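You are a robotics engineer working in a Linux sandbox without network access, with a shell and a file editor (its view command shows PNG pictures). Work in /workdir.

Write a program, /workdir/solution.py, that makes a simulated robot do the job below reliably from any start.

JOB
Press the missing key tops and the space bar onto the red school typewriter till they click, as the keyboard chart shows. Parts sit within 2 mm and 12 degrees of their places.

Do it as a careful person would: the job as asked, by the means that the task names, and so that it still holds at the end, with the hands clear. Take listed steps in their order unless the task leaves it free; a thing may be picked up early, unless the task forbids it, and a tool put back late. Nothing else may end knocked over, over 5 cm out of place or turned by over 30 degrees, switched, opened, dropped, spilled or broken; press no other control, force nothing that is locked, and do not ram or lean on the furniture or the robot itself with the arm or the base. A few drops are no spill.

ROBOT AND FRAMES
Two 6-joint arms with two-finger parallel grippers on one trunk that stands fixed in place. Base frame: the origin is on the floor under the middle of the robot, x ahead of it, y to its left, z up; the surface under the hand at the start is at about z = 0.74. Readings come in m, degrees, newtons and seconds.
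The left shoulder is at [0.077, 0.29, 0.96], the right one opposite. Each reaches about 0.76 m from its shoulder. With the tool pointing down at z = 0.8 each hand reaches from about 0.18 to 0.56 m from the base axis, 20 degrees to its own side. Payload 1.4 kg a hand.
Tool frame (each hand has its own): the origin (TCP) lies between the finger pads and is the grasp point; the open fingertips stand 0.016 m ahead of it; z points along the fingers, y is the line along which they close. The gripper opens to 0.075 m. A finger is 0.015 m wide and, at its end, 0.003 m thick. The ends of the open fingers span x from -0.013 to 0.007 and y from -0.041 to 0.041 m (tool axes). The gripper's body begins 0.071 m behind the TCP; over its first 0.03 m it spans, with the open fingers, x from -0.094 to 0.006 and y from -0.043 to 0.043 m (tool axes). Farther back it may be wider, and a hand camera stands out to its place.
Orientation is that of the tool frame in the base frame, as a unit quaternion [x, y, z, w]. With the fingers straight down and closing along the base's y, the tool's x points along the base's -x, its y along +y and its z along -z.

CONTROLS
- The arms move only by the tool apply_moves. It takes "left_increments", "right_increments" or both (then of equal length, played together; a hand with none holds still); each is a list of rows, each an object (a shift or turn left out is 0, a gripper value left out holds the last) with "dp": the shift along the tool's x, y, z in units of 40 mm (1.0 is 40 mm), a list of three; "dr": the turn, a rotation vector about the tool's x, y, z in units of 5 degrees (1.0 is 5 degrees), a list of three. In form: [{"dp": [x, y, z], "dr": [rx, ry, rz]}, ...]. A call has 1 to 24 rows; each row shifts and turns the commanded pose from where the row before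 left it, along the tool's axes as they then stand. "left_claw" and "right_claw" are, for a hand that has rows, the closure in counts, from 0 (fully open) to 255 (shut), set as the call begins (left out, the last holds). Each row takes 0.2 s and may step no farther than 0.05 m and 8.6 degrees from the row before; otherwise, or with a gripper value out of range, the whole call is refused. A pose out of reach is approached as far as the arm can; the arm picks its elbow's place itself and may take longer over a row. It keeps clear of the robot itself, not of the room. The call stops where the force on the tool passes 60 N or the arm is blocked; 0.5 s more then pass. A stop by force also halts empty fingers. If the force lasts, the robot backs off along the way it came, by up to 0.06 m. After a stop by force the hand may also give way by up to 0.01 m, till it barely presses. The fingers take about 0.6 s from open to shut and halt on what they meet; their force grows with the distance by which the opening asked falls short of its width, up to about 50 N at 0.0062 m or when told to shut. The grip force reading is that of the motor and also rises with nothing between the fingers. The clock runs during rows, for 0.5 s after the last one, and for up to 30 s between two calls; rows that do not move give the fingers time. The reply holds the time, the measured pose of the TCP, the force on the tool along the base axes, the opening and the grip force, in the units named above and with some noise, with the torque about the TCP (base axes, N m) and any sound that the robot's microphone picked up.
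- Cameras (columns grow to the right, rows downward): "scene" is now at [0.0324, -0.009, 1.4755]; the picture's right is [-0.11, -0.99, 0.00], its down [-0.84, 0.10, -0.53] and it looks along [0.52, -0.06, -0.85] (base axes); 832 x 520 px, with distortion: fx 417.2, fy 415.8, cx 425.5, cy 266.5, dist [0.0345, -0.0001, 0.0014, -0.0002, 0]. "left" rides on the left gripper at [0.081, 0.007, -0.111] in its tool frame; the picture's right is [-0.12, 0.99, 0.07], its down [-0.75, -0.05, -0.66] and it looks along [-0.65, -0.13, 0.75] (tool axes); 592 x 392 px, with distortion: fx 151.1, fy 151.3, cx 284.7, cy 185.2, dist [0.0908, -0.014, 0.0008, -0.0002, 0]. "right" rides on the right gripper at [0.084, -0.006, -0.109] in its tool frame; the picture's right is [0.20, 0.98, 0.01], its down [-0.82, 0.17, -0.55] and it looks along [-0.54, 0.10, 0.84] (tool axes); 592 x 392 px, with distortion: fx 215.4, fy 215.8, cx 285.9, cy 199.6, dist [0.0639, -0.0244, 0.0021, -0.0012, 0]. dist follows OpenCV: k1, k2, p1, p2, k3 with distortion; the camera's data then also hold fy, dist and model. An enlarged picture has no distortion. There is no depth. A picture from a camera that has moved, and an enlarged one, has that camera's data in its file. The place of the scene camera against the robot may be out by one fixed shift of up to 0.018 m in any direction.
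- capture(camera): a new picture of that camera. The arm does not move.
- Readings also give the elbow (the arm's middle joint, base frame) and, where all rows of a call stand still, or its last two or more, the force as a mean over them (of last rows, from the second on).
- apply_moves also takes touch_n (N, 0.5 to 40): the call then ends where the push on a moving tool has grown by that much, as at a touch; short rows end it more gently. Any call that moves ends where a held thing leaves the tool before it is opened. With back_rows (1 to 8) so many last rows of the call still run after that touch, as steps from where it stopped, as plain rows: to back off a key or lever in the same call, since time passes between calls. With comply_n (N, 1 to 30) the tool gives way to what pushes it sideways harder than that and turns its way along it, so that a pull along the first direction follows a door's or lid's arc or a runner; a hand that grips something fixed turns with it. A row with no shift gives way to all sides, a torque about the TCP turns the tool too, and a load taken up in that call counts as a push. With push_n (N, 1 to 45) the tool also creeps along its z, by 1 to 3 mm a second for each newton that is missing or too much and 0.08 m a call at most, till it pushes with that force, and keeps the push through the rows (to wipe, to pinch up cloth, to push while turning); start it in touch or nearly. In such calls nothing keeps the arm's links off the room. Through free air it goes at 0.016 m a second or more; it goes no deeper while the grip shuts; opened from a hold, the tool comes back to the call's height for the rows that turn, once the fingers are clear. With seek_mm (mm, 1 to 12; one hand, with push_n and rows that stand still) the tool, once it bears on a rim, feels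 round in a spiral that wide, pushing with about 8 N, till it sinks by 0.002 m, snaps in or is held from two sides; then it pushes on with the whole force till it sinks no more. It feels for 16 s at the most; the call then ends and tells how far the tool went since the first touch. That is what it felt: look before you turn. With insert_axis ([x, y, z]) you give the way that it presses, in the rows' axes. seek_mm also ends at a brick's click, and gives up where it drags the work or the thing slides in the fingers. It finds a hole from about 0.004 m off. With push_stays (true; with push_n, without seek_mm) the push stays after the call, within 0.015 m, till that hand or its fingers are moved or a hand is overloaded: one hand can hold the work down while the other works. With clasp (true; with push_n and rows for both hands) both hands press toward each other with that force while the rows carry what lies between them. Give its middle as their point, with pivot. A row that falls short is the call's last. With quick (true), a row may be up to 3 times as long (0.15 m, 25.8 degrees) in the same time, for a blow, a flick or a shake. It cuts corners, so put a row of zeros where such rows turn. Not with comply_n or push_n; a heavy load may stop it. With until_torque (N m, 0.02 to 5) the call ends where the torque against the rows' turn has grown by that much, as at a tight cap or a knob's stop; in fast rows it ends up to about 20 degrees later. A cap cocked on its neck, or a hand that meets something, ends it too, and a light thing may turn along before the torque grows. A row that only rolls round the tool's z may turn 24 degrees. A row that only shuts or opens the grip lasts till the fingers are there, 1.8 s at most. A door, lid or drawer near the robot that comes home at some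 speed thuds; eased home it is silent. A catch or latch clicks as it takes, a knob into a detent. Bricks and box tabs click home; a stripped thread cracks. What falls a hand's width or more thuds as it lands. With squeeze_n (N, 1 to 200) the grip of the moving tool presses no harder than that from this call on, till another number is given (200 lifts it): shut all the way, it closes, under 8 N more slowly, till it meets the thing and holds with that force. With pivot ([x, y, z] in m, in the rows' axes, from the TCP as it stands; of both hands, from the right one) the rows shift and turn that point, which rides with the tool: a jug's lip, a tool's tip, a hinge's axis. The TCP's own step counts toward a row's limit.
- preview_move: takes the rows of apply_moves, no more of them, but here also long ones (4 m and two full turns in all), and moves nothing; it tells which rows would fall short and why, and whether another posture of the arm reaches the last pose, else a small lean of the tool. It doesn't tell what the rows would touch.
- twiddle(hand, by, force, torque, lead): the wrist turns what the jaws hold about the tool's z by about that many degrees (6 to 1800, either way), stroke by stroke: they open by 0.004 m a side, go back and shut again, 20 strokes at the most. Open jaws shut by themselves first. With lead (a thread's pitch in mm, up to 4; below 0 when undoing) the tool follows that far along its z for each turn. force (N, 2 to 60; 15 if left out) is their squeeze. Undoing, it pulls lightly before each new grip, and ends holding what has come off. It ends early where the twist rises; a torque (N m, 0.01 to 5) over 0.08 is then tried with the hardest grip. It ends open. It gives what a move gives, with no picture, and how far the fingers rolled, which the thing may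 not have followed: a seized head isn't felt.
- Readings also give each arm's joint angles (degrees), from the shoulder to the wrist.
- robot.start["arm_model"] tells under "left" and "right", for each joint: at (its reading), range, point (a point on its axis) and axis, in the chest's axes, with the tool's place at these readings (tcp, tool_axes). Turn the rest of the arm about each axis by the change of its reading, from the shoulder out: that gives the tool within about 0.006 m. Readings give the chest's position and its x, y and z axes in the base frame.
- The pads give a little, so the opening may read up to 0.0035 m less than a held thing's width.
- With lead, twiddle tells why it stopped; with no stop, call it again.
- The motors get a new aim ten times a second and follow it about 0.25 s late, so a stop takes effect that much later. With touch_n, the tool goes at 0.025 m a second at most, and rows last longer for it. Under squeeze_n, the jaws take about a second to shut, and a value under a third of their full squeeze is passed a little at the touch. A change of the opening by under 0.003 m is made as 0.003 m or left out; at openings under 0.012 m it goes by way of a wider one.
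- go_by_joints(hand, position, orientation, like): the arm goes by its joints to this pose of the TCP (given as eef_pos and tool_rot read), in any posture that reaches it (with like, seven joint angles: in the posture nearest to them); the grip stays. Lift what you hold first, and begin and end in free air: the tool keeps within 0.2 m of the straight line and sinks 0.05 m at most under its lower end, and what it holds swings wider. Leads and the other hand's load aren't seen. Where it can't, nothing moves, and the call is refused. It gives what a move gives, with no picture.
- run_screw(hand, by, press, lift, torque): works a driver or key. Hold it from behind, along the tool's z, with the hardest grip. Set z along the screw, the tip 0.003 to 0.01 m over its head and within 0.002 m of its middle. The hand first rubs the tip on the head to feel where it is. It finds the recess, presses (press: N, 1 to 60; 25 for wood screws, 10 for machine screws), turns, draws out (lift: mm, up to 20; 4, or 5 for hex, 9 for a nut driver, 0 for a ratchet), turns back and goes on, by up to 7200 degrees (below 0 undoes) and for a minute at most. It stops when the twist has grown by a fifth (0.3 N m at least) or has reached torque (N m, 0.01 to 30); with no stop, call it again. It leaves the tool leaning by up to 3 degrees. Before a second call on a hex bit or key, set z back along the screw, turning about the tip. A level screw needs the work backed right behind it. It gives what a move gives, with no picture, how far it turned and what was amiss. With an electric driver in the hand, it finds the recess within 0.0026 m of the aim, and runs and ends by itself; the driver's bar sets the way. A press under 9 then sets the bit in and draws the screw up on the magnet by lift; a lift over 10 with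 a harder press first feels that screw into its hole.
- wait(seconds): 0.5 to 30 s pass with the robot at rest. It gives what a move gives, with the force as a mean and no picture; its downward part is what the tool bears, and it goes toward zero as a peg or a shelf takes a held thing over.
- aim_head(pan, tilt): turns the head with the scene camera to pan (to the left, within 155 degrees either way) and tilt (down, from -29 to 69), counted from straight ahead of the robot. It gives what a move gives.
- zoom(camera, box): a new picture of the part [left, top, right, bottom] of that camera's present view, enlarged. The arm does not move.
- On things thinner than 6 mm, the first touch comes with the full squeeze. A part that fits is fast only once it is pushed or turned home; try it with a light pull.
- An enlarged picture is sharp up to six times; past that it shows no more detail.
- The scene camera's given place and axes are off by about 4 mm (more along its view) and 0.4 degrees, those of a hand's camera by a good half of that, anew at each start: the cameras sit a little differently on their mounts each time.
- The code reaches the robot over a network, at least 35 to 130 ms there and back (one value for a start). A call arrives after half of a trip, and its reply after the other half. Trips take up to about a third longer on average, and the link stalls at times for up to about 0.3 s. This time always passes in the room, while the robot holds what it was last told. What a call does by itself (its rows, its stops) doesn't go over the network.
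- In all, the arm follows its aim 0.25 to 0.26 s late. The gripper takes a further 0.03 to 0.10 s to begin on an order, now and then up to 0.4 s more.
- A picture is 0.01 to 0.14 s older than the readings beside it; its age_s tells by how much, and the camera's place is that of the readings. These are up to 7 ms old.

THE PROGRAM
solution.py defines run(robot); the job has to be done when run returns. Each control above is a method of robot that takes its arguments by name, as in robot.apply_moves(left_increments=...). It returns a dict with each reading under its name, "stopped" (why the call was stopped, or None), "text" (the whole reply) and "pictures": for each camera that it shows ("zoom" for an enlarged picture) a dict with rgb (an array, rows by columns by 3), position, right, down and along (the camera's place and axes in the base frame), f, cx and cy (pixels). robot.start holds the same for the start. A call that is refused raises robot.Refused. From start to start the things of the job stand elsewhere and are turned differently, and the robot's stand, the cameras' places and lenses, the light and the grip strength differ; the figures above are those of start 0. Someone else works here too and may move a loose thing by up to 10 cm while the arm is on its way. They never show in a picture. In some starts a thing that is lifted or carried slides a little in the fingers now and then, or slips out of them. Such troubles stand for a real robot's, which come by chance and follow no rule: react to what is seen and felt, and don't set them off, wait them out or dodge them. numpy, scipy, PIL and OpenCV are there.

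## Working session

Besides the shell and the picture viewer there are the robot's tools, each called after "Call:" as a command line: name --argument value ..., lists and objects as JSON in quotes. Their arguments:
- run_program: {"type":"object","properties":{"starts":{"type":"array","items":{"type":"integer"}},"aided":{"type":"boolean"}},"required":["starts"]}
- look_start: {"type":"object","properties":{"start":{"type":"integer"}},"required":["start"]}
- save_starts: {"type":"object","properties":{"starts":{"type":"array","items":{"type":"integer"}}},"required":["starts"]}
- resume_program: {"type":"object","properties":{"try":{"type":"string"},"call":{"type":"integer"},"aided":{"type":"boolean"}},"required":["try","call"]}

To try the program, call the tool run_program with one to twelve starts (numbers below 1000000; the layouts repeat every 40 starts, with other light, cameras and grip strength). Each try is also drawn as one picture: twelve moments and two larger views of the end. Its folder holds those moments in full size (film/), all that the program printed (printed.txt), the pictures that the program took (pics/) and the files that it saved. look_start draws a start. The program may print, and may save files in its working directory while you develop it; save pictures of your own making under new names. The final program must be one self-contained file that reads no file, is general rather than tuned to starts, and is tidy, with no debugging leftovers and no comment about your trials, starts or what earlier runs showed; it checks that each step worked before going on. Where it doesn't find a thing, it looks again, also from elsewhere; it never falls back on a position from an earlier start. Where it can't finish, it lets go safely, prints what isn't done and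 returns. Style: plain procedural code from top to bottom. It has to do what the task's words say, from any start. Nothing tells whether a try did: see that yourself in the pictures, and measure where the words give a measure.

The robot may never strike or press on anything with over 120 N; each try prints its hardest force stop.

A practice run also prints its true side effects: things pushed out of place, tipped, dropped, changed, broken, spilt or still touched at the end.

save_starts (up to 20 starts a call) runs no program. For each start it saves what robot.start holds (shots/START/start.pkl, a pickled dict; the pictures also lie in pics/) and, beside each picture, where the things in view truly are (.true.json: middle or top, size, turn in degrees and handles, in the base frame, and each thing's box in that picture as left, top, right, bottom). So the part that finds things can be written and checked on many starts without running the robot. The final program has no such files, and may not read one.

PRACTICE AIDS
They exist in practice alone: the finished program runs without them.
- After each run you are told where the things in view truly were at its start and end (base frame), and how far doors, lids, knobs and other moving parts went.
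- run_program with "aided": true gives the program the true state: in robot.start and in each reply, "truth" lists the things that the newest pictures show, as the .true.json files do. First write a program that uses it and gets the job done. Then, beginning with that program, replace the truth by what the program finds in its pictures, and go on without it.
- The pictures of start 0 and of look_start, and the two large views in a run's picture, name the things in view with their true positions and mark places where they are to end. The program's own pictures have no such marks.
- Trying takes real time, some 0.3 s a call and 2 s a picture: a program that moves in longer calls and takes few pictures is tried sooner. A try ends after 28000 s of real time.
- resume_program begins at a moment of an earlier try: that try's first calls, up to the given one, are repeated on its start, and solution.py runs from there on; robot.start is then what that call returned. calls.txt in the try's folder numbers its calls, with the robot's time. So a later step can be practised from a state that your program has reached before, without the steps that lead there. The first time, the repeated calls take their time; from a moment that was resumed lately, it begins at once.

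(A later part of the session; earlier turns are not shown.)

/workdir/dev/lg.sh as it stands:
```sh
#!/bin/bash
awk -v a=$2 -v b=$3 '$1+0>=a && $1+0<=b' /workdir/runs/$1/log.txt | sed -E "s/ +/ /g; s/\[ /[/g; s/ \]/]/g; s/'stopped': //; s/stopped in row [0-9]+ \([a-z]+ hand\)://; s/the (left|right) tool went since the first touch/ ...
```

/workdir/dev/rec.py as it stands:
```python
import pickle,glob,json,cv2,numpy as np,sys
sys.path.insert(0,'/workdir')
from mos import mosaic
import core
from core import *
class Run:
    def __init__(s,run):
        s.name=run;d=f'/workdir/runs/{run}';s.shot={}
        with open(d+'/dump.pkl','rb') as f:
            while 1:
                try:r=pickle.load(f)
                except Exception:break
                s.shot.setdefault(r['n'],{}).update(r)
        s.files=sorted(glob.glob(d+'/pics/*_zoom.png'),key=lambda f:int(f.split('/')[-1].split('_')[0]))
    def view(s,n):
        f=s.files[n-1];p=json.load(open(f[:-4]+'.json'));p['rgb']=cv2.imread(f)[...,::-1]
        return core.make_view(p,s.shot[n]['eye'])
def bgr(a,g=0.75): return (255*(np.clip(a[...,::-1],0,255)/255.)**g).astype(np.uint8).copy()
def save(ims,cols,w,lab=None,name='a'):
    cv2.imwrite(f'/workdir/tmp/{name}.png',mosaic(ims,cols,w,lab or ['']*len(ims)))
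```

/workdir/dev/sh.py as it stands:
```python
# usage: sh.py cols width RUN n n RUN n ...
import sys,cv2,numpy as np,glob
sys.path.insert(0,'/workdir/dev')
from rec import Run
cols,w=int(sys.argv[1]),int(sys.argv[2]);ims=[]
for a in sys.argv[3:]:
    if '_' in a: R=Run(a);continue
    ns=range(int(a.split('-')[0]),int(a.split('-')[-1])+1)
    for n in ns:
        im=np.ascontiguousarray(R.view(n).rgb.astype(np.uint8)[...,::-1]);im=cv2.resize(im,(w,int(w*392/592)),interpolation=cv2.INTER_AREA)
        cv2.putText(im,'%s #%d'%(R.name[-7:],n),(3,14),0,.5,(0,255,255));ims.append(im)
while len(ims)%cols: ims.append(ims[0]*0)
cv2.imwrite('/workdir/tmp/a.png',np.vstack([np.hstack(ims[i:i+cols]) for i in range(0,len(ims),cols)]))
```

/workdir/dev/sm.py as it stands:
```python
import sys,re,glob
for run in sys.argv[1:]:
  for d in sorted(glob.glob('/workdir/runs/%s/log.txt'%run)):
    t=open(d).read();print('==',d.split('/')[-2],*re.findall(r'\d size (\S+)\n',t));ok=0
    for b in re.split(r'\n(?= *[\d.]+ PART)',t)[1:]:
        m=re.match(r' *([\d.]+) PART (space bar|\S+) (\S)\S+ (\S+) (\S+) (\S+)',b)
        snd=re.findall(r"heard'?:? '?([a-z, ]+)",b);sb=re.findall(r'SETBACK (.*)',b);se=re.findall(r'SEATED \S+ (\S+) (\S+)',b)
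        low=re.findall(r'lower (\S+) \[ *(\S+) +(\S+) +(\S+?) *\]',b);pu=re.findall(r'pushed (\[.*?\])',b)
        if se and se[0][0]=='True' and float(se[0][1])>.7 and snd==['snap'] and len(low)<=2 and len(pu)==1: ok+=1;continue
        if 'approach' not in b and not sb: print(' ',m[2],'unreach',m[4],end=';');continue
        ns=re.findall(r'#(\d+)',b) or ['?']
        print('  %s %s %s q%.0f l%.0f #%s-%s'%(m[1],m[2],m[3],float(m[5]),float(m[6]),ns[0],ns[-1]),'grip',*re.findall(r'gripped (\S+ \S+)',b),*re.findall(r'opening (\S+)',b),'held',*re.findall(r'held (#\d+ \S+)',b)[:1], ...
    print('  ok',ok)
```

```bash
cd /workdir && python3 dev/sm.py '024_*' | cut -c1-210; grep -h -E "STROKES|slid |dragged| handle" runs/024_start{50,55,70,64,56}/log.txt | sed -E "s/ +/ /g" | cut -c1-200
```

```text
== 024_start43 0.9319
  space bar unreach 35.0;  166.8 C r q90 l30 #76-96 grip 12.2 12.12 held #87 12.2 low 0:2.5 push 0 
  257.9 X r q90 l25 #115-125 grip 12.2 12.12 held #120 12.2 low 0:2.8 push 0 
  330.9 B r q90 l35 #143-157 grip 12.5 12.12 held #150 12.5 low 0:3.2 0:2.5 push 0 
  410.3 A r q90 l25 #175-186 grip 12.5 12.12 held #181 12.5 low 0:2.9 push 0 
  487.8 SHIFT r q90 l10 #205-220 grip 12.5 13.05 held #212 12.2 low 0:1.9 push 0  it fell off its stem
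  1074.8 S l q0 l28 #450-535 grip 13.9 13.33 held #456 13.5 low 0:2.1 push 23 pop,snap,snap 0.97 0.98 0.95 0.95 0.98 0.97 0.97 0.98 0.97
  ok 17
== 024_start48 0.9468
  A unreach 35.0;  353.1 space bar r q90 l20 #135-152 grip 13.9 14.2 held #140 13.6 low 0:1.9 push 2 snap 1
  ok 18
== 024_start50 0.9461
  A unreach 35.0;  X unreach 35.0;  113.9 X r q0 l32 #56-66 grip 13.4 13.53 held #61 13.4 low 0:3.6 0:2.5 push 0 
  175.4 F r q0 l32 #84-94 grip 13.3 13.53 held #89 13.1 low 0:3.0 push 0 
  243.1 A r q0 l32 #113-123 grip 13.6 13.53 held #118 13.6 low 0:3.6 0:2.0 push 0 
  505.9 C r q0 l40 #229-290 grip 13.4 13.53 held #235 13.4 low 0:6.1 0:0.0 push 16 snap,pop,snap 0.97 0.97 0.94 0.98 0.97 0.97
  882.9 G l q0 l28 #390-476 grip 13.4 13.53 held #395 13.4 low 0:2.7 push 23 pop,snap,snap 0.97 0.97 0.95 0.98 0.98 0.98 0.98 0.98 0.96
  ok 17
== 024_start54 0.9982
  space bar unreach 18.19;  62.2 space bar r q90 l35 #38-57 grip 14.6 14.97 held #44 14.3 low 0:1.8 push 3 snap 1
  120.2 B r q90 l30 #58-70 grip 12.7 12.98 held #64 12.7 low 0:2.2 push 0 
  158.2 B l q0 l28 #71-90 grip 13.9 14.27 held #78 13.9 low 0:2.0 push 2 snap 0.96
  206.6 C r q90 l30 #91-102 grip 13.0 12.98 held #96 12.7 low 0:4.1 0:1.2 push 0 
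  242.0 C l q0 l28 #103-121 grip 13.9 14.27 held #109 13.9 low 0:3.0 push 2 snap 0.97
  288.9 X r q90 l30 #122-133 grip 12.7 12.98 held #128 12.7 low 0:3.8 0:1.3 push 0 
  324.0 X l q0 l28 #134-158 grip 13.9 14.27 held #144 13.9 low 0:2.6 push 3  0.95
  384.4 F r q90 l30 #159-170 grip 12.7 12.98 held #165 12.7 low 0:2.1 push 0 
  419.5 F l q0 l28 #171-193 grip 13.9 14.27 held #177 13.9 low 0:2.5 push 3  0.95
  476.5 A r q90 l30 #194-207 grip 13.0 12.98 held #202 12.7 low 0:2.8 push 0 
  514.9 A l q0 l28 #208-231 grip 13.9 14.27 held #214 13.9 low 0:1.6 push 3  0.97
  573.5 SHIFT r q90 l30 #232-236 grip 12.4 held low push 0  the fingers did not close on it
  596.5 SHIFT r q90 l30 #237-240 grip 12.7 held low push 0  the fingers did not close on it
  609.0 SHIFT r q90 l30 #241-244 grip 12.7 held low push 0  the fingers did not close on it
  621.5 SHIFT r q90 l30 #245-269 grip 13.0 13.98 held #251 12.7 low 0:1.7 push 2 snap lost from sight 0.89
  736.0 N l q0 l28 #290-306 grip 13.9 14.27 held #296 13.9 low 0:2.2 push 2 snap 0.96
  777.5 V l q0 l28 #307-323 grip 13.9 14.27 held #312 13.9 low 0:1.5 push 2 snap 0.97
  819.4 Z l q0 l28 #324-342 grip 13.9 14.27 held #330 13.9 low 0:2.3 push 2 snap 0.95
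  1016.6 H r q90 l35 #405-445 grip 12.7 12.98 held #411 12.7 low 0:6.0 0:6.0 0:6.0 0:6.0 1.5:4.8 1.5:4.4 -1.5:6.5 -1.5:6.5 3:2.4 push 1 snap 0.97
  1104.0 G l q0 l28 #446-463 grip 13.9 14.27 held #451 13.6 low 0:1.3 push 3 snap 0.97
  1150.3 D l q0 l28 #464-485 grip 13.9 14.27 held #471 13.9 low 0:2.5 push 3 snap 0.96
  1201.4 S l q0 l28 #486-506 grip 13.9 14.27 held #492 13.9 low 0:2.9 push 3 snap 0.97
  ok 5
== 024_start55 0.9452
  space bar unreach 35.0;  56.0 space bar r q90 l30 #38-48 grip held low push 0  the hand could not be brought to its place
  77.1 space bar r q90 l30 #49-70 grip 14.2 14.18 held #57 13.8 low 0:1.5 push 2 snap 1
  128.2 A r q0 l28 #71-83 grip 13.8 13.52 held #77 13.4 low 0:4.0 0:0.9 push 0 
  199.4 SHIFT r q0 l28 #101-120 grip 16.3 15.69 held #107 16.2 low 0:2.7 push 3 snap 0.93
  249.2 M r q0 l28 #121-142 grip 13.8 13.52 held #129 13.8 low 0:3.0 push 3 snap 0.96
  297.5 N l q0 l28 #143-153 grip 13.8 13.52 0.0 held #150 13.3 low push 0  it slipped from the fingers
  327.1 B r q0 l32 #154-176 grip 13.8 13.52 held #163 13.6 low 0:3.7 0:3.2 push 0  it fell off its stem
  383.2 V l q0 l28 #177-213 grip 13.8 13.52 held #184 13.6 low 0:7.6 0:7.5 0:7.6 0:6.7 1.5:6.3 1.5:6.4 -1.5:7.4 -1.5:7.4 3:3.1 push 0  it fell off its stem
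  447.0 C r q0 l40 #214-253 grip 13.8 13.52 held #220 13.8 low 0:7.6 0:7.6 0:7.1 0:6.8 0:2.6 push 3 snap lost from sight 0.97
  533.6 X r q0 l40 #254-291 grip 13.8 13.52 held #262 13.8 low 0:5.3 0:5.5 0:2.4 push 0  lost from sight lost from sight
  603.6 X r q0 l40 #292-330 grip 13.6 13.52 held #303 13.6 low 0:4.6 0:2.3 push 3  lost from sight 0.96
  685.1 Z l q0 l28 #331-351 grip 13.4 13.52 held #337 13.3 low 0:3.5 0:1.3 push 3  0.97
  730.6 SHIFT l q0 l28 #352-370 grip 16.2 15.69 held #357 16.2 low 0:1.6 push 2 snap 0.96
  941.9 G l q0 l32 #441-464 grip 13.8 13.52 held #447 13.6 low 0:1.8 push 3 snap 0.97
  993.4 F r q0 l40 #465-484 grip 13.8 13.52 held #471 13.8 low 0:1.4 push 2 snap 0.97
  ok 7
== 024_start56 0.9814
  space bar unreach 33.37;  173.2 X r q90 l20 #84-99 grip 12.5 12.76 held #92 12.5 low 0:2.5 push 0 
  246.7 A r q90 l25 #116-126 grip 12.9 12.76 held #122 12.9 low 0:2.5 push 0 
  312.3 SHIFT r q0 l28 #142-162 grip 16.5 16.29 held #148 16.5 low 0:3.1 push 3 snap 0.95
  826.9 F r q90 l35 #363-390 grip 12.9 12.76 held #369 12.5 low 0:4.5 0:4.0 0:4.8 0:4.8 1.5:2.8 push 1 snap 0.98
  921.2 S l q0 l28 #406-416 grip 13.9 14.03 held #411 13.9 low 0:1.5 push 0  it fell off its stem
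  ok 16
== 024_start60 0.9970
  space bar unreach 16.55;  271.5 space bar r q-90 l25 #127-133 grip 14.4 14.95 0.0 held low push 0  the hand did not get there it slipped from the fingers
  296.8 L l q0 l28 #134-146 grip 14.0 14.26 held #141 14.0 low 0:2.1 push 0 
  380.6 K l q0 l28 #172-183 grip 13.7 14.26 held #178 13.7 low 0:1.9 push 0 
  569.8 B r q0 l28 #255-272 grip 14.0 14.26 held #261 14.0 low 0:2.5 push 2 snap 0.96
  823.8 J r q0 l28 #375-393 grip 14.4 14.26 held #382 14.0 low 0:1.2 push 2 snap 0.98
  990.0 D l q0 l40 #447-464 grip 14.0 14.26 held #453 14.0 low 0:1.3 push 2 snap 0.96
  ok 15
== 024_start64 0.9196
  A unreach 28.76;  95.2 A r q0 l40 #54-81 grip 13.2 13.15 held #61 13.1 low 0:3.9 0:1.6 push 2 snap 0.99
  218.4 SHIFT r q0 l28 #103-122 grip 15.4 15.27 held #108 15.4 low 0:2.4 push 3  0.92
  266.0 M r q0 l28 #123-140 grip 13.3 13.15 held #129 13.1 low 0:1.7 push 2 snap 0.96
  311.4 N l q0 l28 #141-159 grip 13.3 13.15 held #147 13.2 low 0:1.8 push 2 snap 0.93
  352.8 B r q0 l28 #160-182 grip 13.2 13.15 held #167 13.1 low 0:2.5 push 3 snap 0.96
  533.6 Z l q0 l28 #228-251 grip 13.0 13.15 held #235 13.0 low 0:1.4 push 3 snap 0.97
  787.7 G l q0 l28 #333-360 grip 13.2 13.15 held #339 13.2 low 0:4.9 0:4.7 0:1.3 push 2 snap 0.97
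  889.4 D l q0 l28 #380-401 grip 13.2 13.15 held #386 13.1 low 0:3.0 push 3  0.95
  ok 11
== 024_start67 0.9761
  space bar unreach 7.37;  106.3 space bar r q90 l25 #77-96 grip 14.3 14.64 held #84 13.9 low 0:-0.6 push 0  the hand did not get there the hand did not get there
  147.1 A r q90 l25 #97-110 grip 12.6 12.69 held #105 12.6 low 0:2.8 push 0 
  232.3 space bar r q90 l30 #133-150 grip 14.1 14.64 held #140 13.8 low 0:-0.6 push 0  the hand did not get there the hand did not get there
  271.5 space bar r q90 l30 #151-166 grip 14.4 14.64 held #159 13.9 low 0:0.8 push 0  the hand did not get there the hand did not get there
  304.3 space bar r q90 l30 #167-192 grip 14.1 14.64 held #174 13.8 low 0:1.2 push 0  the hand did not get there the hand did not get there the hand could not be brought to its place
  353.2 space bar r q90 l30 #193-208 grip 14.1 14.64 held #200 13.8 low 0:0.3 push 0  the hand did not get there the hand did not get there
  385.9 space bar r q90 l30 #209-224 grip 14.1 14.64 held #216 13.8 low 0:1.5 push 0  the hand did not get there the hand did not get there
  418.6 space bar r q90 l30 #225-238 grip 14.1 14.64 held #233 13.7 low 0:0.1 push 0  the hand did not get there the hand did not get there
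  447.8 M r q90 l35 #?-? grip held low push 0  it is out of reach
  450.0 M r q90 l35 #?-? grip held low push 0  it is out of reach
  452.3 M r q90 l35 #?-? grip held low push 0  it is out of reach
  453.4 M r q90 l35 #?-? grip held low push 0  it is out of reach
  454.6 M r q90 l35 #?-? grip held low push 0  it is out of reach
  454.6 M r q90 l35 #?-? grip held low push 0  it is out of reach
  454.6 M r q90 l35 #?-? grip held low push 0  it is out of reach
  454.6 M r q90 l35 #?-? grip held low push 0  it is out of reach
  454.6 B r q90 l35 #?-? grip held low push 0  it is out of reach
  454.6 B r q90 l35 #?-? grip held low push 0  it is out of reach
  454.6 B r q90 l35 #?-? grip held low push 0  it is out of reach
  454.6 B r q90 l35 #?-? grip held low push 0  it is out of reach
  454.6 B r q90 l35 #?-? grip held low push 0  it is out of reach
  454.6 B r q90 l35 #?-? grip held low push 0  it is out of reach
  454.6 B r q90 l35 #?-? grip held low push 0  it is out of reach
  454.6 B r q90 l35 #?-? grip held low push 0  it is out of reach
  454.6 C r q90 l35 #?-? grip held low push 0  it is out of reach
  454.6 C r q90 l35 #?-? grip held low push 0  it is out of reach
  454.6 C r q90 l35 #?-? grip held low push 0  it is out of reach
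  454.6 C r q90 l35 #?-? grip held low push 0  it is out of reach
  454.6 C r q90 l35 #?-? grip held low push 0  it is out of reach
  454.6 C r q90 l35 #?-? grip held low push 0  it is out of reach
  454.6 C r q90 l35 #?-? grip held low push 0  it is out of reach
  454.6 C r q90 l35 #?-? grip held low push 0  it is out of reach
  454.6 X r q90 l25 #239-252 grip 12.7 12.69 held #245 12.7 low 0:3.2 0:0.5 push 0 
  483.0 X l q0 l28 #253-274 grip 13.9 13.96 held #258 13.8 low 0:1.8 push 3 snap 0.97
  581.4 N l q0 l28 #291-311 grip 13.9 13.96 held #300 13.7 low 0:3.5 0:1.2 push 2 snap 0.98
  622.8 V l q0 l28 #312-328 grip 13.9 13.96 held #318 13.8 low 0:2.5 push 2 snap 0.99
  757.6 K l q0 l28 #378-397 grip 13.8 13.96 held #385 13.8 low 0:2.5 push 2 snap 0.96
  931.7 F r q90 l35 #452-475 grip 12.6 12.69 held #457 12.4 low 0:4.0 0:3.8 0:5.5 0:3.1 push 1 snap 0.99
  1021.3 S l q0 l32 #491-505 grip 13.7 13.96 held #498 13.7 low 0:1.2 push 0  it fell off its stem
  ok 9
== 024_start69 0.9209
  L unreach 35.0;  143.1 L l q0 l28 #71-81 grip 13.3 13.17 held #76 13.2 low 0:3.0 push 0 
  327.2 K l q0 l32 #148-160 grip 13.2 13.17 held #154 12.9 low 0:2.9 push 0 
  ok 19
== 024_start70 0.9760
  464.8 space bar r q90 l35 #?-? grip held low push 0  it is out of reach
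  464.8 space bar r q90 l35 #?-? grip held low push 0  it is out of reach
  464.8 space bar r q90 l35 #?-? grip held low push 0  it is out of reach
  464.8 space bar r q90 l35 #?-? grip held low push 0  it is out of reach
  464.8 space bar r q90 l35 #?-? grip held low push 0  it is out of reach
  464.8 space bar r q90 l35 #?-? grip held low push 0  it is out of reach
  464.8 space bar r q90 l35 #?-? grip held low push 0  it is out of reach
  464.8 space bar r q90 l35 #?-? grip held low push 0  it is out of reach
  A unreach 35.0;  474.0 A r q0 l36 #164-175 grip 13.7 13.96 held #171 13.7 low 0:2.4 push 0 
  630.5 N l q0 l28 #230-248 grip 13.5 13.96 held #235 13.5 low 0:1.8 push 2 snap 0.94
  672.0 B r q0 l40 #249-268 grip 13.5 13.96 held #254 13.5 low 0:2.0 push 3 snap 0.96
  1021.8 J r q0 l40 #388-405 grip 13.7 13.96 held #393 13.7 low 0:3.0 push 2 snap 0.97
  1120.5 G l q0 l28 #420-437 grip 13.3 13.96 held #425 13.3 low 0:2.3 push 2 snap 0.97
  1211.5 D l q0 l28 #455-472 grip 13.7 13.96 held #461 13.7 low 0:1.1 push 2 snap 0.96
  1252.4 S l q0 l28 #473-496 grip 13.7 13.96 held #479 13.7 low 0:2.5 push 3 snap 0.96
  ok 12
== 024_start77 0.9636
  space bar unreach 35.0;  122.9 A r q90 l15 #53-64 grip 12.6 12.53 held #60 12.6 low 0:2.1 push 0 
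  443.4 X r q90 l35 #189-189 grip held low push 0  it is no longer in its place
  589.7 J r q90 l20 #257-257 grip held low push 0  it is no longer in its place
  674.5 F r q90 l30 #291-317 grip 12.6 12.53 held #297 12.6 low 0:4.2 0:4.2 0:4.4 0:4.4 1.5:1.6 push 1 snap 0.98
  769.9 S l q0 l28 #334-348 grip 13.7 13.78 held #341 13.7 low 0:2.4 push 0  it fell off its stem
  ok 15
 54.0 STROKES [596. 27.45 736.09] -98.23 [] (1, np.float64(20.0)) 7.7
 53.3 STROKES [631.51 -4.72 736.49] -100.48 [] (1, np.float64(25.632023210066937)) 7.16
 65.1 STROKES [642.27 91.59 745.99] -65.53 [('left', 4, -9)] (40, np.float64(32.0)) 16.93
 86.8 at handle [ 0.73 -0.17 -0.51] [0.4, 0.0, 0.5] #60 (0, 0, 0, 0, inf) None
 89.8 handle 9.5 [-1.3, -0.5, 0.4]
 92.8 dragged [0.9 4.09 1.62] [-1.24 -0.09 0.36] 0.0 [1.3, 0.1, -1.3] [0.02, -0.05, 0.03]
 96.7 slid [636.64 104.56 743.14] -70.26 #61 (15, 15, 0, 0, 0.22) [12.0, 60.8, -0.5] ([0.629, 0.109, 0.821], -70.0)
 96.7 STROKES [636.64 104.56 743.14] -70.26 [('left', 4, 0)] (41, np.float64(32.0)) 22.83
 110.0 at handle [-0.31 -0.52 -0.56] [3.7, 0.5, -1.2] #67 (0, 0, 0, 0, inf) None
 113.2 handle 9.5 [-1.5, -0.9, 0.1]
 116.2 dragged [-0.11 3.98 0.28] [-1.01 -0.18 0.37] 0.0 [1.7, -1.6, -0.3] [0.05, -0.05, 0.01]
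 123.8 slid [629.71 109.05 740.32] -70.19 #69 (24, 24, 0, 0, 0.16) [-6.2, 72.6, -4.3] ([0.629, 0.109, 0.821], -70.0)
 123.8 STROKES [629.71 109.05 740.32] -70.19 [('left', 2, -2)] (36, np.float64(31.0)) 29.16
 139.4 at handle [ 0.01 0.27 -0.49] [-1.6, 0.7, 0.4] #75 (0, 0, 0, 0, inf) None
 142.4 handle 9.7 [-1.2, -0.5, 0.1]
 144.4 dragged [-5.28 30.33 1.32] [-6.71 -1.26 4.51] 10.6 [17.7, -3.6, -8.0] [-0.14, 0.38, -0.29]
 153.6 slid [625.43 108.09 741.18] -71.48 #77 (24, 24, 0, 0, 0.12) [-3.4, -2.4, -15.4] ([0.626, 0.111, 0.821], -71.0)
 153.6 STROKES [625.43 108.09 741.18] -71.48 [('left', 2, -2)] (35, np.float64(31.0)) 34.55
 168.7 at handle [-0.42 -0.55 -1.94] [-2.7, 0.6, -0.4] #83 (0, 0, 0, 0, inf) None
 171.7 handle 9.5 [0.2, 0.8, 0.0]
 173.7 dragged [-4.54 30.92 0.45] [-7.11 -0.54 4.7 ] 10.6 [18.3, -3.6, -10.2] [-0.21, 0.44, -0.29]
 182.9 slid [622.43 110.97 741.07] -72.93 #85 (24, 24, 0, 0, 0.11) [-4.0, -3.3, -17.0] ([0.623, 0.113, 0.821], -73.0)
 182.9 STROKES [622.43 110.97 741.07] -72.93 [('left', 2, 2)] (39, np.float64(31.0)) 40.85
 198.7 at handle [-0.09 0.55 -0.17] [-1.8, 0.2, 0.0] #91 (0, 0, 0, 0, inf) None
 201.7 handle 9.5 [-0.4, 1.2, 1.4]
 203.7 dragged [ 2.98 31.71 -4.21] [-7.16 1.51 4.5 ] 11.2 [10.3, 8.1, 0.4] [-0.14, 0.33, -0.48]
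 212.8 slid [622.08 110.66 741.28] -72.95 #93 (24, 24, 0, 0, 0.11) [-3.1, -1.7, -15.4] ([0.623, 0.113, 0.821], -73.0)
 212.8 STROKES [622.08 110.66 741.28] -72.95 [('left', 2, 2)] (39, np.float64(31.0)) 47.13
 228.3 at handle [ 0.07 -0.65 0.46] [0.4, -0.1, 0.6] #99 (0, 0, 0, 0, inf) None
 231.3 handle 9.7 [-0.3, 1.3, 1.3]
 233.3 dragged [ 3.24 32.69 -4.22] [-6.98 1.61 4.81] 11.0 [12.2, 6.6, -0.3] [-0.12, 0.36, -0.38]
 238.6 slid [630.06 107.12 743.8 ] -73.32 #100 (19, 19, 0, 0, 0.13) [3.4, 4.0, -13.4] ([0.623, 0.113, 0.821], -73.0)
 238.6 STROKES [630.06 107.12 743.8 ] -73.32 [('left', 2, 0)] (40, np.float64(31.0)) 53.09
 252.4 at handle [-0.62 -0.51 -1.82] [0.6, 0.3, -0.4] #106 (0, 0, 0, 0, inf) None
 255.4 handle 9.5 [-0.6, 1.1, 0.2]
 257.5 dragged [-1.77 33.78 -0.48] [-7.71 -0.26 5.24] 11.0 [17.4, -1.3, -8.0] [-0.25, 0.45, -0.31]
 266.9 slid [622.01 110.72 741.03] -72.97 #108 (24, 24, 0, 0, 0.11) [-3.6, -2.2, -16.5] ([0.623, 0.113, 0.821], -73.0)
 266.9 STROKES [622.01 110.72 741.03] -72.97 [('left', 2, 2)] (39, np.float64(31.0)) 59.17
 282.3 at handle [-0.7 0.33 -0.61] [0.2, 0.2, 0.4] #114 (0, 0, 0, 0, inf) None
 285.3 handle 9.5 [-0.8, 2.2, 0.9]
 287.4 dragged [ 3.36 33.15 -5.55] [-7.39 1.46 4.84] 11.2 [14.7, 4.4, -1.4] [0.01, 0.51, -0.52]
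 296.7 slid [621.45 110.47 740.76] -72.9 #116 (24, 24, 0, 0, 0.11) [-1.2, -3.0, -17.0] ([0.623, 0.113, 0.821], -73.0)
 296.7 STROKES [621.45 110.47 740.76] -72.9 [('left', 2, 2)] (37, np.float64(31.0)) 64.86
 311.9 at handle [-0.59 0.59 -0.68] [2.7, -1.1, 0.6] #122 (0, 0, 0, 0, inf) None
 314.9 handle 9.5 [2.1, -0.4, -0.5]
 316.9 dragged [ 3.13 32.2 -4.29] [-6.92 1.55 4.69] 11.2 [13.1, 6.0, -0.1] [-0.14, 0.39, -0.43]
 322.1 slid [630.45 107.11 744.3 ] -73.28 #123 (19, 19, 0, 0, 0.13) [3.5, 5.0, -12.2] ([0.623, 0.113, 0.821], -73.0)
 322.1 STROKES [630.45 107.11 744.3 ] -73.28 [('left', 2, 0)] (43, np.float64(31.02329944928482)) 71.2
 336.0 at handle [ 0.51 0.22 -0.3 ] [-1.2, 0.8, 0.7] #129 (0, 0, 0, 0, inf) None
 339.1 handle 9.7 [-0.9, 0.7, 0.3]
 341.1 dragged [-2.72 34.01 -0.4 ] [-7.48 -0.28 5.45] 11.0 [16.3, -0.6, -7.3] [-0.29, 0.44, -0.39]
 350.3 slid [622.49 110.82 741.92] -72.92 #131 (24, 24, 0, 0, 0.11) [-3.0, -2.0, -15.6] ([0.623, 0.113, 0.821], -73.0)
 350.3 STROKES [622.49 110.82 741.92] -72.92 [('left', 2, 2)] (39, np.float64(31.0)) 77.56
 366.3 at handle [0.37 0. 0.21] [-1.5, 1.3, 0.4] #137 (0, 0, 0, 0, inf) None
 369.3 handle 9.5 [1.5, 1.6, 0.9]
 371.3 dragged [ 3.96 33.54 -5.37] [-7.56 1.81 4.5 ] 11.2 [14.1, 6.1, 0.2] [0.02, 0.5, -0.54]
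 376.5 slid [629.93 107.08 743.87] -73.24 #138 (17, 17, 0, 0, 0.22) [5.7, 3.2, -13.2] ([0.623, 0.113, 0.821], -73.0)
 376.5 STROKES [629.93 107.08 743.87] -73.24 [('left', 2, 0)] (42, np.float64(31.0)) 84.12
 391.1 at handle [-0.79 -0.85 -1.91] [1.6, 0.0, -0.7] #144 (0, 0, 0, 0, inf) None
 394.1 handle 9.7 [-1.6, -0.5, -0.3]
 396.1 dragged [-2.41 33.52 -0.19] [-7.65 -0.14 5.51] 11.2 [17.3, -0.9, -10.6] [-0.24, 0.42, -0.37]
 405.3 slid [622.14 110.38 741.19] -72.96 #146 (24, 24, 0, 0, 0.11) [-3.2, -1.4, -16.5] ([0.623, 0.113, 0.821], -73.0)
 405.3 STROKES [622.14 110.38 741.19] -72.96 [('left', 2, 2)] (37, np.float64(31.0)) 89.9
 420.6 at handle [ 0.22 0.12 -0.47] [-0.6, 0.0, 0.8] #152 (0, 0, 0, 0, inf) None
 423.8 handle 9.7 [-2.6, 1.9, 0.4]
 425.9 dragged [ 3.76 32.86 -4.9 ] [-7.24 1.38 4.97] 11.3 [11.9, 7.2, 0.7] [-0.13, 0.44, -0.44]
 435.1 slid [622.07 111.39 740.93] -72.87 #154 (24, 24, 0, 0, 0.11) [-3.1, -1.9, -17.1] ([0.623, 0.113, 0.821], -73.0)
 435.1 STROKES [622.07 111.39 740.93] -72.87 [('left', 2, 2)] (39, np.float64(31.0)) 95.86
 450.5 at handle [ 0.66 -0.35 -0.18] [3.3, -1.8, -0.9] #160 (0, 0, 0, 0, inf) None
 453.5 handle 9.5 [-0.2, -0.8, 0.4]
 455.6 dragged [ 3.3 32.67 -4.97] [-7.7 1.32 5.12] 11.3 [13.5, 4.9, 0.4] [-0.06, 0.49, -0.6]
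 464.8 slid [622.02 111.68 740.73] -72.84 #162 (24, 24, 0, 0, 0.11) [-2.8, -1.8, -17.5] ([0.623, 0.113, 0.821], -73.0)
 52.7 STROKES [657.71 122.39 725.15] -97.04 [('left', 6, 22)] (6, np.float64(35.89517431396632)) 11.19
 75.7 at handle [ 1.09 -0.25 -0.44] [-1.3, 0.1, -0.3] #51 (0, 0, 0, 0, inf) None
 78.6 handle 9.4 [-1.3, -0.2, -0.3]
 82.1 dragged [ 3.23 4.83 -1.16] [-1.07 0.6 -0.24] 9.4 [6.2, 0.9, 0.1] [0.1, 0.29, -0.11]
 86.6 slid [587.58 83.44 744.91] -73.9 #52 (18, 19, 0, 0, 0.14) [0.3, 0.4, 0.8] ([0.589, 0.088, 0.814], -75.0)
 86.6 STROKES [587.58 83.44 744.91] -73.9 [] (1, np.float64(10.0)) 12.26
 158.3 at handle [-0.99 0.61 -0.53] [-1.6, 0.0, 0.6] #80 (12, 12, 37, 37, 0.07) [1.4, -0.0, -0.2]
 161.6 handle 7.4 [-2.3, 0.2, -0.4]
 163.8 dragged [-1.42 -0.33 0.41] [-0.07 -0.23 0.13] 7.4 [1.3, 0.7, 0.6] [0.04, 0.03, 0.01]
 168.2 slid [ 507.96 -222.97 778.11] -83.45 #81 (14, 14, 38, 38, 0.06) [-0.6, 3.5, 2.2] ([0.589, 0.089, 0.814], -75.0)
 984.7 at handle [-0.32 -0.79 -1.64] [3.6, 1.5, -0.9] #423 (0, 0, 56, 56, 0.25) [0.6, 0.8, 1.2]
 987.6 handle 8.2 [-1.1, -0.6, -0.2]
 989.7 dragged [ 1.99 -1.02 -0.79] [0.11 0.61 0.11] 7.4 [-5.4, -1.1, 0.0] [0.03, -0.03, -0.03]
 994.2 slid [ 560.05 -213.46 773.95] -82.23 #424 (0, 0, 67, 67, 0.22) [0.7, 4.0, 1.4] ([0.616, 0.091, 0.814], -72.0)
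 56.5 STROKES [681.96 56.73 756.98] -178.27 [('left', 8, 33), ('right', 10, 42)] (60, np.float64(61.12711453390799)) 18.71
 77.9 at handle [ 1.17 -0.26 -2.38] [4.7, -2.0, -1.1] #53 (1, 1, 0, 0, 22.91) None
 80.8 handle 9.9 [2.2, -0.1, 0.1]
 85.2 dragged [ 8.71 -7.01 0.31] [2.44 2.21 0.05] 9.9 [7.6, -2.9, -2.9] [0.1, 0.35, 0.04]
 89.9 slid [596.15 78.3 750.43] -148.45 #54 (18, 19, 0, 0, 0.07) [-0.1, 4.6, 3.0] ([0.601, 0.086, 0.814], -149.0)
 89.9 STROKES [596.15 78.3 750.43] -148.45 [('left', 5, 21)] (47, np.float64(59.32951365791553)) 25.65
 103.2 at handle [-1.11 1.05 -0.03] [-1.8, 0.9, 0.3] #60 (1, 1, 0, 0, 22.76) None
 106.1 handle 9.6 [-1.4, 1.9, 0.6]
 109.3 dragged [ 0.6 11.64 3.53] [-1.71 0.06 2.16] 9.9 [-2.2, 5.2, 0.8] [0.02, 0.0, -0.07]
 114.2 slid [561.75 37.06 743.93] -129.91 #61 (18, 19, 0, 0, 0.08) [2.5, -0.4, 3.6] ([0.569, 0.049, 0.814], -131.0)
 114.2 STROKES [561.75 37.06 743.93] -129.91 [] (11, np.float64(30.0)) 27.53
```

```bash
cd /workdir && dev/lg.sh 024_start77 443 452 200; dev/lg.sh 024_start77 589 598 200;  dev/lg.sh 024_start77 785 810 200; echo; dev/lg.sh 024_start60 40 297 200 | grep -v align; python3 dev/sh.py 2 592 024_start77 189 257 346 348
```

```text
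 443.4 SEATED C True 0.98 [-0.01 0.22 0.] #188 (25, 25, 0, 0, 0.07) [-3.3, 3.1, 2.9]
 443.4 PART X right 15.77 90.0 35.0 [-55.5 -105.05] 19.07
 451.9 approach 35 #189 (9, 10, 66, 66, 0.09) [0.9, 2.4, -1.3]
 451.9 on peg 0.56 [0.41 -0.46 0.]
 451.9 SETBACK it is no longer in its place
 589.7 SEATED K True 0.97 [-0.06 0.03 0.] #256 (28, 28, 0, 0, 0.05) [-1.9, 3.4, 2.3]
 589.7 PART J right 35.0 90.0 20.0 [28.74 -86.35] 23.02
 786.4 approach 45 #340 (30, 30, 0, 0, 0.07) [-3.3, -1.9, -1.8]
 786.4 held #341 13.7 9.7 0.77 [-0.22 0.09 0.]
 788.3 align 16 [-4.43 1.47 0.3] [-0.06 0.11 -0.01] #342 (26, 26, 0, 0, 0.07) [4.2, -1.6, -0.8] m1 a0
 789.8 align 16 [-0.82 -0.24 -1.95] [-0.09 0.02 -0.11] #343 (27, 27, 0, 0, 0.07) [0.8, 0.4, 0.7] m1 a1
 791.2 align 8.5 [-0.61 0.74 1.03] [-0.02 0.04 -0.14] #344 (27, 27, 0, 0, 0.07) [0.3, -0.5, -0.1] m1 a0
 792.7 align 8.5 [-0.09 -0.19 -0.4] [-0.05 0.05 -0.15] #345 (26, 26, 0, 0, 0.07) [-0.5, -0.3, -0.0] m1 a1
 792.7 held #346 13.7 9.9 0.59 [-0.2 0.03 0.]
 794.0 lower 0 [-0.04 0.89 2.43] [0.16 -0.14 0.18] [-1.7, 0.6, 0.1] #347 (26, 26, 0, 0, 0.07) [-0.1, -0.8, -0.3]
 795.7 wedged 18.2 15.5 0.1
 797.0 released [-1.7, 1.2, 4.1] 15.5 0.1
 798.8 PRESS S left 35.0 0.0 24.0 [-61.91 -86.35] 28.43
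 800.3 approach 22 #348 (29, 29, 0, 0, 0.08) [2.7, -0.6, -0.3]
 800.3 sits #348 0.31 [-3.75 3.48 0.]
 800.3 SETBACK it fell off its stem

 45.2 spot #48 spot_rack 0.54
 45.2 spot #49 spot_rack 0.52
 45.2 spot #50 spot_rack 0.51
 51.8 spot #51 spot_rack 0.53
 51.8 spot #52 spot_rack 0.48
 51.8 spot #53 spot_rack 0.52
 51.8 spot #54 spot_rack 0.52
 57.0 spot #55 spot_rack 0.48
 57.0 spot #56 spot_rack 0.48
 57.0 spot #57 spot_rack 0.47
 57.0 spot #58 spot_rack 0.5
 57.0 spot #59 spot_rack 0.69
 57.0 found #60 (7, 7, 38, 38, 0.2) [480.76 -374.03 787.43] -86.56
 62.9 overlook left #61 (7, 7, 38, 38, 0.16) [-6.0, 6.2, -1.5]
 62.9 bar 0
 65.1 approach 75 #62 (9, 9, 62, 62, 0.06) [-2.6, 5.5, 0.2]
 65.1 sight #63 0.97 [0.42 -0.28 0.]
 67.0 approach 40 #64 (9, 9, 59, 59, 0.06) [-2.2, 0.3, -1.0]
 67.0 sight #65 0.97 [0.41 -0.23 0.]
 68.8 approach 12 #66 (9, 9, 52, 52, 0.05) [-0.6, 0.5, -1.1]
 68.8 sight #67 0.94 [0.36 -0.26 0.]
 70.0 ! {" touch"}
 70.0 touch 12.72 [-2.8, -0.1, 0.9] #68 (9, 9, 52, 52, 0.05) [-0.6, -0.2, -0.0]
 71.9 ! {" touch"}
 71.9 touch 5.83 [1.9, -1.1, -0.6] #69 (9, 9, 49, 49, 0.05) [0.4, 0.4, 0.5]
 73.2 ! {" touch"}
 73.2 touch 4.51 [1.1, -0.3, -0.1] #70 (9, 9, 47, 48, 0.05) [0.3, 0.2, -0.1]
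 74.7 ! {" touch"}
 74.7 touch 1.45 [1.4, -0.2, -0.5] #71 (9, 9, 46, 48, 0.05) [-0.3, -0.3, -0.1]
 76.0 ! {" touch"}
 76.0 touch 0.03 [2.6, -0.3, 0.0] #72 (9, 9, 46, 48, 0.05) [0.0, 0.0, -0.1]
 77.3 ! {" touch"}
 77.3 touch -1.99 [1.1, -0.4, -0.2] #73 (8, 8, 46, 48, 0.05) [0.6, 0.3, -0.3]
 77.3 ratio 0.9809 gives 0.9889
 83.8 overlook right #74 (7, 7, 38, 38, 0.16) [9.4, 12.1, -4.6]
 83.8 bar 18
 85.9 approach 75 #75 (9, 9, 32, 32, 0.07) [4.7, 4.4, -4.7]
 85.9 sight #76 0.85 [1.52 6.39 0.]
 87.4 approach 40 #77 (9, 9, 33, 33, 0.06) [2.2, -0.6, -1.7]
 87.4 sight #78 0.93 [1.53 6.48 0.]
 89.1 approach 12 #79 (9, 9, 33, 33, 0.06) [-0.6, -0.4, -1.0]
 89.1 sight #80 0.94 [1.49 6.49 0.]
 92.4 ! {" touch"}
 92.4 touch -3.72 [1.1, -0.8, 1.4] #81 (8, 8, 33, 33, 0.06) [-0.2, -2.6, -2.7]
 93.4 ! {" touch"}
 93.4 touch -3.73 [1.2, 0.9, 1.6] #82 (8, 8, 34, 34, 0.06) [-0.1, 0.0, 0.1]
 93.4 ratio 0.9650 gives 1.0052
 94.9 size 0.9970
 94.9 STROKES [636.35 -93.47 750.77] -95.9 [('left', 3, -7)] (8, np.float64(21.5)) 16.62
 103.8 LOST #83 (4, 4, 0, 0, 0.4) None
 107.5 overlook left #84 (24, 24, 0, 0, 0.13) [5.3, 20.1, -4.9]
 111.2 LOST #85 (3, 3, 0, 0, 0.92) None
 114.9 overlook left #86 (24, 24, 0, 0, 0.11) [-0.1, -0.1, 0.4]
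 118.4 LOST #87 (0, 0, 0, 0, inf) None
 122.1 overlook left #88 (24, 24, 0, 0, 0.12) [0.1, 0.3, -0.1]
 125.6 LOST #89 (2, 2, 0, 0, 13.99) None
 129.6 overlook left #90 (24, 24, 0, 0, 0.11) [0.3, 0.2, 1.0]
 129.6 SETBACK lost from sight
 129.6 STROKES [655.96 -101.16 746.65] -95.87 [('right', 4, -9)] (11, np.float64(22.0)) 19.18
 138.7 overlook right #91 (24, 24, 0, 0, 0.08) [-2.5, -0.2, 1.9]
 143.0 approach 45 #92 (15, 15, 0, 0, 0.14) [-1.3, 7.2, 0.9]
 146.9 LOST #95 (1, 1, 0, 0, 22.98) None
 148.0 LOST #96 (1, 1, 0, 0, 22.98) None
 149.0 LOST #97 (1, 1, 0, 0, 22.96) None
 149.0 at handle [0.52 -0.08 -1.23] [-3.1, 0.0, 0.9] #97 (1, 1, 0, 0, 22.96) None
 151.9 handle 10.1 [0.4, 1.1, -0.1]
 154.7 dragged [9.25 -53.15 -8.99] [12.14 3.51 -7.5] 13.3 [16.2, -6.5, -1.6] [-0.1, 0.28, 0.41]
 156.5 eased 12.5 [1.6, -0.4, -0.1] [0.16, 0.37, 0.32]
 160.3 LOST #98 (0, 0, 0, 0, inf) None
 163.7 overlook right #99 (23, 23, 0, 0, 0.14) [-4.2, 2.9, -23.9]
 163.7 slid [646.66 -85.76 749.59] -96.83 #99 (23, 23, 0, 0, 0.14) [-4.2, 2.9, -23.9] ([0.649, -0.084, 0.82], -100.0)
 163.7 STROKES [646.66 -85.76 749.59] -96.83 [('left', 4, 0)] (5, np.float64(22.0)) 20.48
 171.6 overlook left #100 (24, 24, 0, 0, 0.1) [0.0, -0.9, -4.0]
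 175.6 LOST #101 (3, 3, 0, 0, 6.62) None
 179.4 overlook left #102 (24, 24, 0, 0, 0.1) [0.8, -0.0, 0.0]
 183.1 LOST #103 (0, 0, 0, 0, inf) None
 187.0 overlook left #104 (24, 24, 0, 0, 0.1) [0.3, -0.6, -0.1]
 190.9 LOST #105 (2, 2, 0, 0, 14.33) None
 194.9 overlook left #106 (24, 24, 0, 0, 0.09) [-0.3, 0.5, 0.6]
 198.6 LOST #107 (3, 3, 0, 0, 6.57) None
 202.6 overlook left #108 (24, 24, 0, 0, 0.1) [0.3, -0.1, -0.3]
 202.6 SETBACK lost from sight
 202.6 STROKES [645.07 -90.52 745.85] -100.18 [('right', 5, 5)] (2, np.float64(22.5)) 22.07
 211.6 approach 45 #109 (15, 15, 0, 0, 0.15) [-4.0, 4.6, 0.3]
 214.3 LOST #111 (5, 5, 0, 0, 0.65) None
 215.7 LOST #112 (1, 1, 0, 0, 22.92) None
 216.8 LOST #113 (1, 1, 0, 0, 22.94) None
 217.7 LOST #114 (1, 1, 0, 0, 22.94) None
 217.7 at handle [0.11 -0.14 0.06] [-0.1, 0.0, 0.4] #114 (1, 1, 0, 0, 22.94) None
 220.7 handle 10.1 [-2.2, -1.5, 1.2]
 224.1 ! {' the held thing left the tool; '}
 224.1 dragged [3.31 -5.93 0.18] [1.13 0.68 -1.05] 0.0 [-0.1, -0.1, 0.0] [-0.01, -0.01, -0.03]
 224.1 eased 0.0 [-0.1, -0.1, 0.0] [-0.01, -0.01, -0.03]
 227.9 LOST #115 (1, 1, 0, 0, 22.66) None
 232.1 overlook right #116 (24, 24, 0, 0, 0.11) [-4.3, 72.2, -8.4]
 232.1 slid [629.83 -89.38 748.77] -92.07 #116 (24, 24, 0, 0, 0.11) [-4.3, 72.2, -8.4] ([0.634, -0.094, 0.82], -95.0)
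 232.1 STROKES [629.83 -89.38 748.77] -92.07 [('left', 3, -4)] (5, np.float64(21.5)) 23.49
 240.1 overlook left #117 (24, 24, 0, 0, 0.19) [5.7, 0.6, -2.5]
 243.1 approach 45 #118 (14, 14, 0, 0, 0.19) [0.4, 4.8, 1.8]
 245.6 LOST #120 (4, 4, 0, 0, 5.72) None
 246.9 LOST #121 (0, 0, 0, 0, inf) None
 248.0 LOST #122 (0, 0, 0, 0, inf) None
 249.0 LOST #123 (0, 0, 0, 0, inf) None
 249.0 at handle [-0.78 -1.09 -2.88] [2.1, -1.8, -0.2] #123 (0, 0, 0, 0, inf) None
 251.9 handle 10.1 [2.6, -0.5, 0.0]
 254.2 dragged [-2.12 40.32 -0.62] [-8.81 -0.01 6.22] 11.7 [16.6, -6.7, -5.5] [-0.04, 0.33, -0.18]
 255.8 eased 11.7 [4.0, 0.7, 0.6] [0.2, 0.5, -0.46]
 260.1 LOST #124 (0, 0, 0, 0, inf) None
 263.9 overlook left #125 (24, 24, 0, 0, 0.12) [0.1, 2.2, -16.7]
 263.9 slid [619.64 -89.03 746.6] -98.24 #125 (24, 24, 0, 0, 0.12) [0.1, 2.2, -16.7] ([0.624, -0.084, 0.82], -98.0)
 263.9 STROKES [619.64 -89.03 746.6] -98.24 [] (1, np.float64(22.339017001287726)) 24.51
 263.9 PART space bar right 16.55 -90.0 25.0 [8. -124.6] 24.57
 271.5 overlook right #126 (23, 23, 0, 0, 0.1) [-0.1, 2.3, 3.2]
 271.5 PART space bar right 16.55 -90.0 25.0 [8. -124.6] 24.83
 275.6 approach 35 #127 (12, 12, 25, 25, 0.15) [-2.5, 0.4, -4.7]
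 284.8 gripped 14.4 14.95 7.2 [3.54 -0.49 12.69] [0.35 -0.09 -0.09] #132 (11, 11, 21, 21, 0.14) [-0.1, 0.2, -0.0]
 291.6 ! {' the held thing left the tool; '}
 291.6 SETBACK the hand did not get there
 294.4 approach 45 #133 (17, 17, 0, 0, 0.12) [-4.0, 3.8, -0.6]
 294.4 opening 0.0
 294.4 SETBACK it slipped from the fingers
 296.8 PART L left 35.0 0.0 28.0 [-73.99 -105.05] 25.5
```

View /workdir/tmp/a.png

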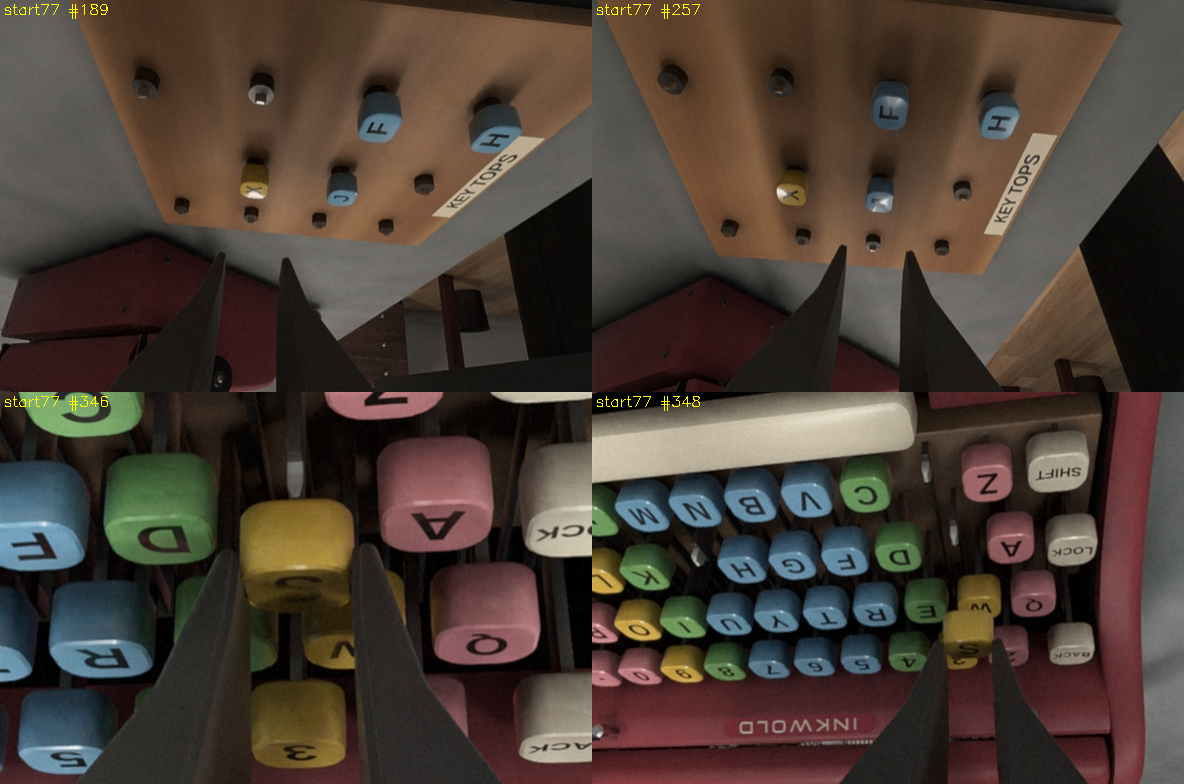

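```bash
cd /workdir && tail -22 runs/024_start77/calls.txt | cut -c1-250; grep -h -A1 wedged runs/02[34]_*/log.txt | sed -E "s/ +/ /g" | grep -v '^--' | paste - - | cut -c1-150; for r in 43 50; do grep -B6 -A3 "pop" runs/024_start$r/log.txt | sed -E "s/ +/ /g" | cut -c1-140; done
```

```text
714 783.8 s apply_moves
715 786.4 s apply_moves
716 786.4 s zoom
717 786.6 s zoom
718 788.3 s apply_moves
719 788.4 s zoom
720 789.8 s apply_moves
721 789.8 s zoom
722 791.2 s apply_moves
723 791.3 s zoom
724 792.7 s apply_moves
725 792.7 s zoom
726 792.8 s zoom
727 794.0 s apply_moves
728 794.1 s zoom
729 795.7 s apply_moves
730 797.0 s apply_moves
731 798.8 s apply_moves
732 800.3 s apply_moves
733 800.4 s zoom
734 802.6 s apply_moves
735 806.4 s apply_moves
 658.9 wedged 17.7 15.8 0.0	 660.3 released [-0.2, 1.0, 4.1] 15.8 0.0
1101.0 wedged 18.0 14.9 0.0	1102.4 released [1.1, -0.7, 2.4] 14.9 0.1
 535.1 wedged 17.9 15.1 0.0	 536.4 released [0.8, 1.8, 3.4] 15.1 0.0
 904.3 wedged 17.9 15.0 0.0	 905.6 released [-2.4, 1.6, 2.3] 15.0 0.1
1137.1 wedged 17.9 14.8 0.0	1138.4 released [-0.5, 0.7, 1.7] 14.8 0.0
 760.1 wedged 18.4 16.4 0.0	 761.5 released [1.4, 1.0, 2.8] 16.4 0.0
 801.8 wedged 18.4 16.4 0.0	 803.2 released [2.1, 1.2, 3.3] 16.4 0.0
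1126.8 wedged 18.1 16.4 0.1	1128.2 released [-0.2, 0.9, 3.4] 16.4 0.0
 941.5 wedged 18.4 15.5 0.0	 942.9 released [-0.4, 0.5, 1.6] 15.5 0.1
 961.0 wedged 17.6 15.6 0.0	 962.4 released [-2.4, 1.2, 1.4] 15.6 0.1
1046.7 wedged 18.2 15.1 0.2	1048.0 released [1.6, -0.2, 2.8] 15.1 0.1
1278.9 wedged 18.2 15.5 0.1	1280.3 released [-3.2, 1.1, 0.2] 15.5 0.1
 795.7 wedged 18.2 15.5 0.1	 797.0 released [-1.7, 1.2, 4.1] 15.5 0.1
1096.0 align 8.5 [-0.12 -1.12 -0.3 ] [ 0.25 0.02 -0.05] #459 (28, 28, 0, 0, 0.07) [1.0, 0.1, -0.2] m1 a0
1097.6 align 8.5 [-0.28 0.75 0.38] [-0.28 -0.09 -0.17] #460 (28, 28, 0, 0, 0.07) [-0.3, 0.0, -0.1] m1 a1
1097.6 held #461 13.5 10.6 0.54 [-0.34 0.04 0. ]
1099.4 lower 0 [0.24 0.53 2.14] [0.05 0.31 0.16] [-0.1, 1.0, 0.8] #462 (28, 28, 0, 0, 0.07) [0.6, 0.3, -0.2]
1101.0 wedged 18.0 14.9 0.0
1102.4 released [1.1, -0.7, 2.4] 14.9 0.1
1104.3 ! {'heard': 'pop'}
1104.3 PRESS C left 35.0 0.0 24.0 [ -37.01 -105.05] 40.77
1106.0 approach 22 #463 (32, 34, 0, 0, 0.06) [1.0, 1.1, 2.4]
1106.0 sits #463 0.97 [0.01 0.13 0. ]
 530.5 held #239 13.4 10.7 0.6 [ 0.09 -0.01 0. ]
 532.0 lower 0 [-1.37 0.87 6.12] [-0.03 0.03 0.23] [-2.5, -1.8, 2.5] #240 (17, 18, 0, 0, 0.07) [0.7, 0.7, -0.9]
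 533.4 ! {'heard': 'snap'}
 533.4 lower 0 [-0. 0.11 0.01] [ 0.04 -0.02 0.05] [-4.2, -4.8, 1.4] #241 (10, 10, 0, 0, 0.09) [-1.1, -1.2, -0.1]
 535.1 wedged 17.9 15.1 0.0
 536.4 released [0.8, 1.8, 3.4] 15.1 0.0
 538.2 ! {'heard': 'pop'}
 538.2 PRESS N left 35.0 0.0 24.0 [ 18.46 -105.05] 20.11
 547.7 approach 22 #242 (23, 25, 0, 0, 0.07) [-0.4, 2.6, 0.6]
 547.7 sits #242 0.96 [-0.1 -0.09 0. ]
--
 899.6 align 16 [ 0.41 -0.13 -0.13] [-0.16 0.21 0.02] #397 (30, 31, 0, 0, 0.04) [0.1, 0.2, 0.1] m1 a1
 901.1 align 8.5 [-0.09 0.41 0.32] [ 0.12 -0.03 0.11] #398 (30, 31, 0, 0, 0.04) [-0.1, 0.0, -0.1] m1 a0
 901.1 held #399 13.4 8.8 0.83 [-0.45 -0.32 0. ]
 902.6 lower 0 [-0.03 -0.43 2.7 ] [ 0.02 -0.06 0.13] [-0.7, 0.3, 1.1] #400 (28, 29, 0, 0, 0.04) [0.7, -0.1, -0.3]
 904.3 wedged 17.9 15.0 0.0
 905.6 released [-2.4, 1.6, 2.3] 15.0 0.1
 907.4 ! {'heard': 'pop'}
 907.4 PRESS N left 35.0 0.0 24.0 [ 18.46 -105.05] 29.79
 909.0 approach 22 #401 (29, 32, 0, 0, 0.06) [-0.8, 2.2, 2.0]
 909.0 sits #401 0.97 [-0.07 -0.1 0. ]
```

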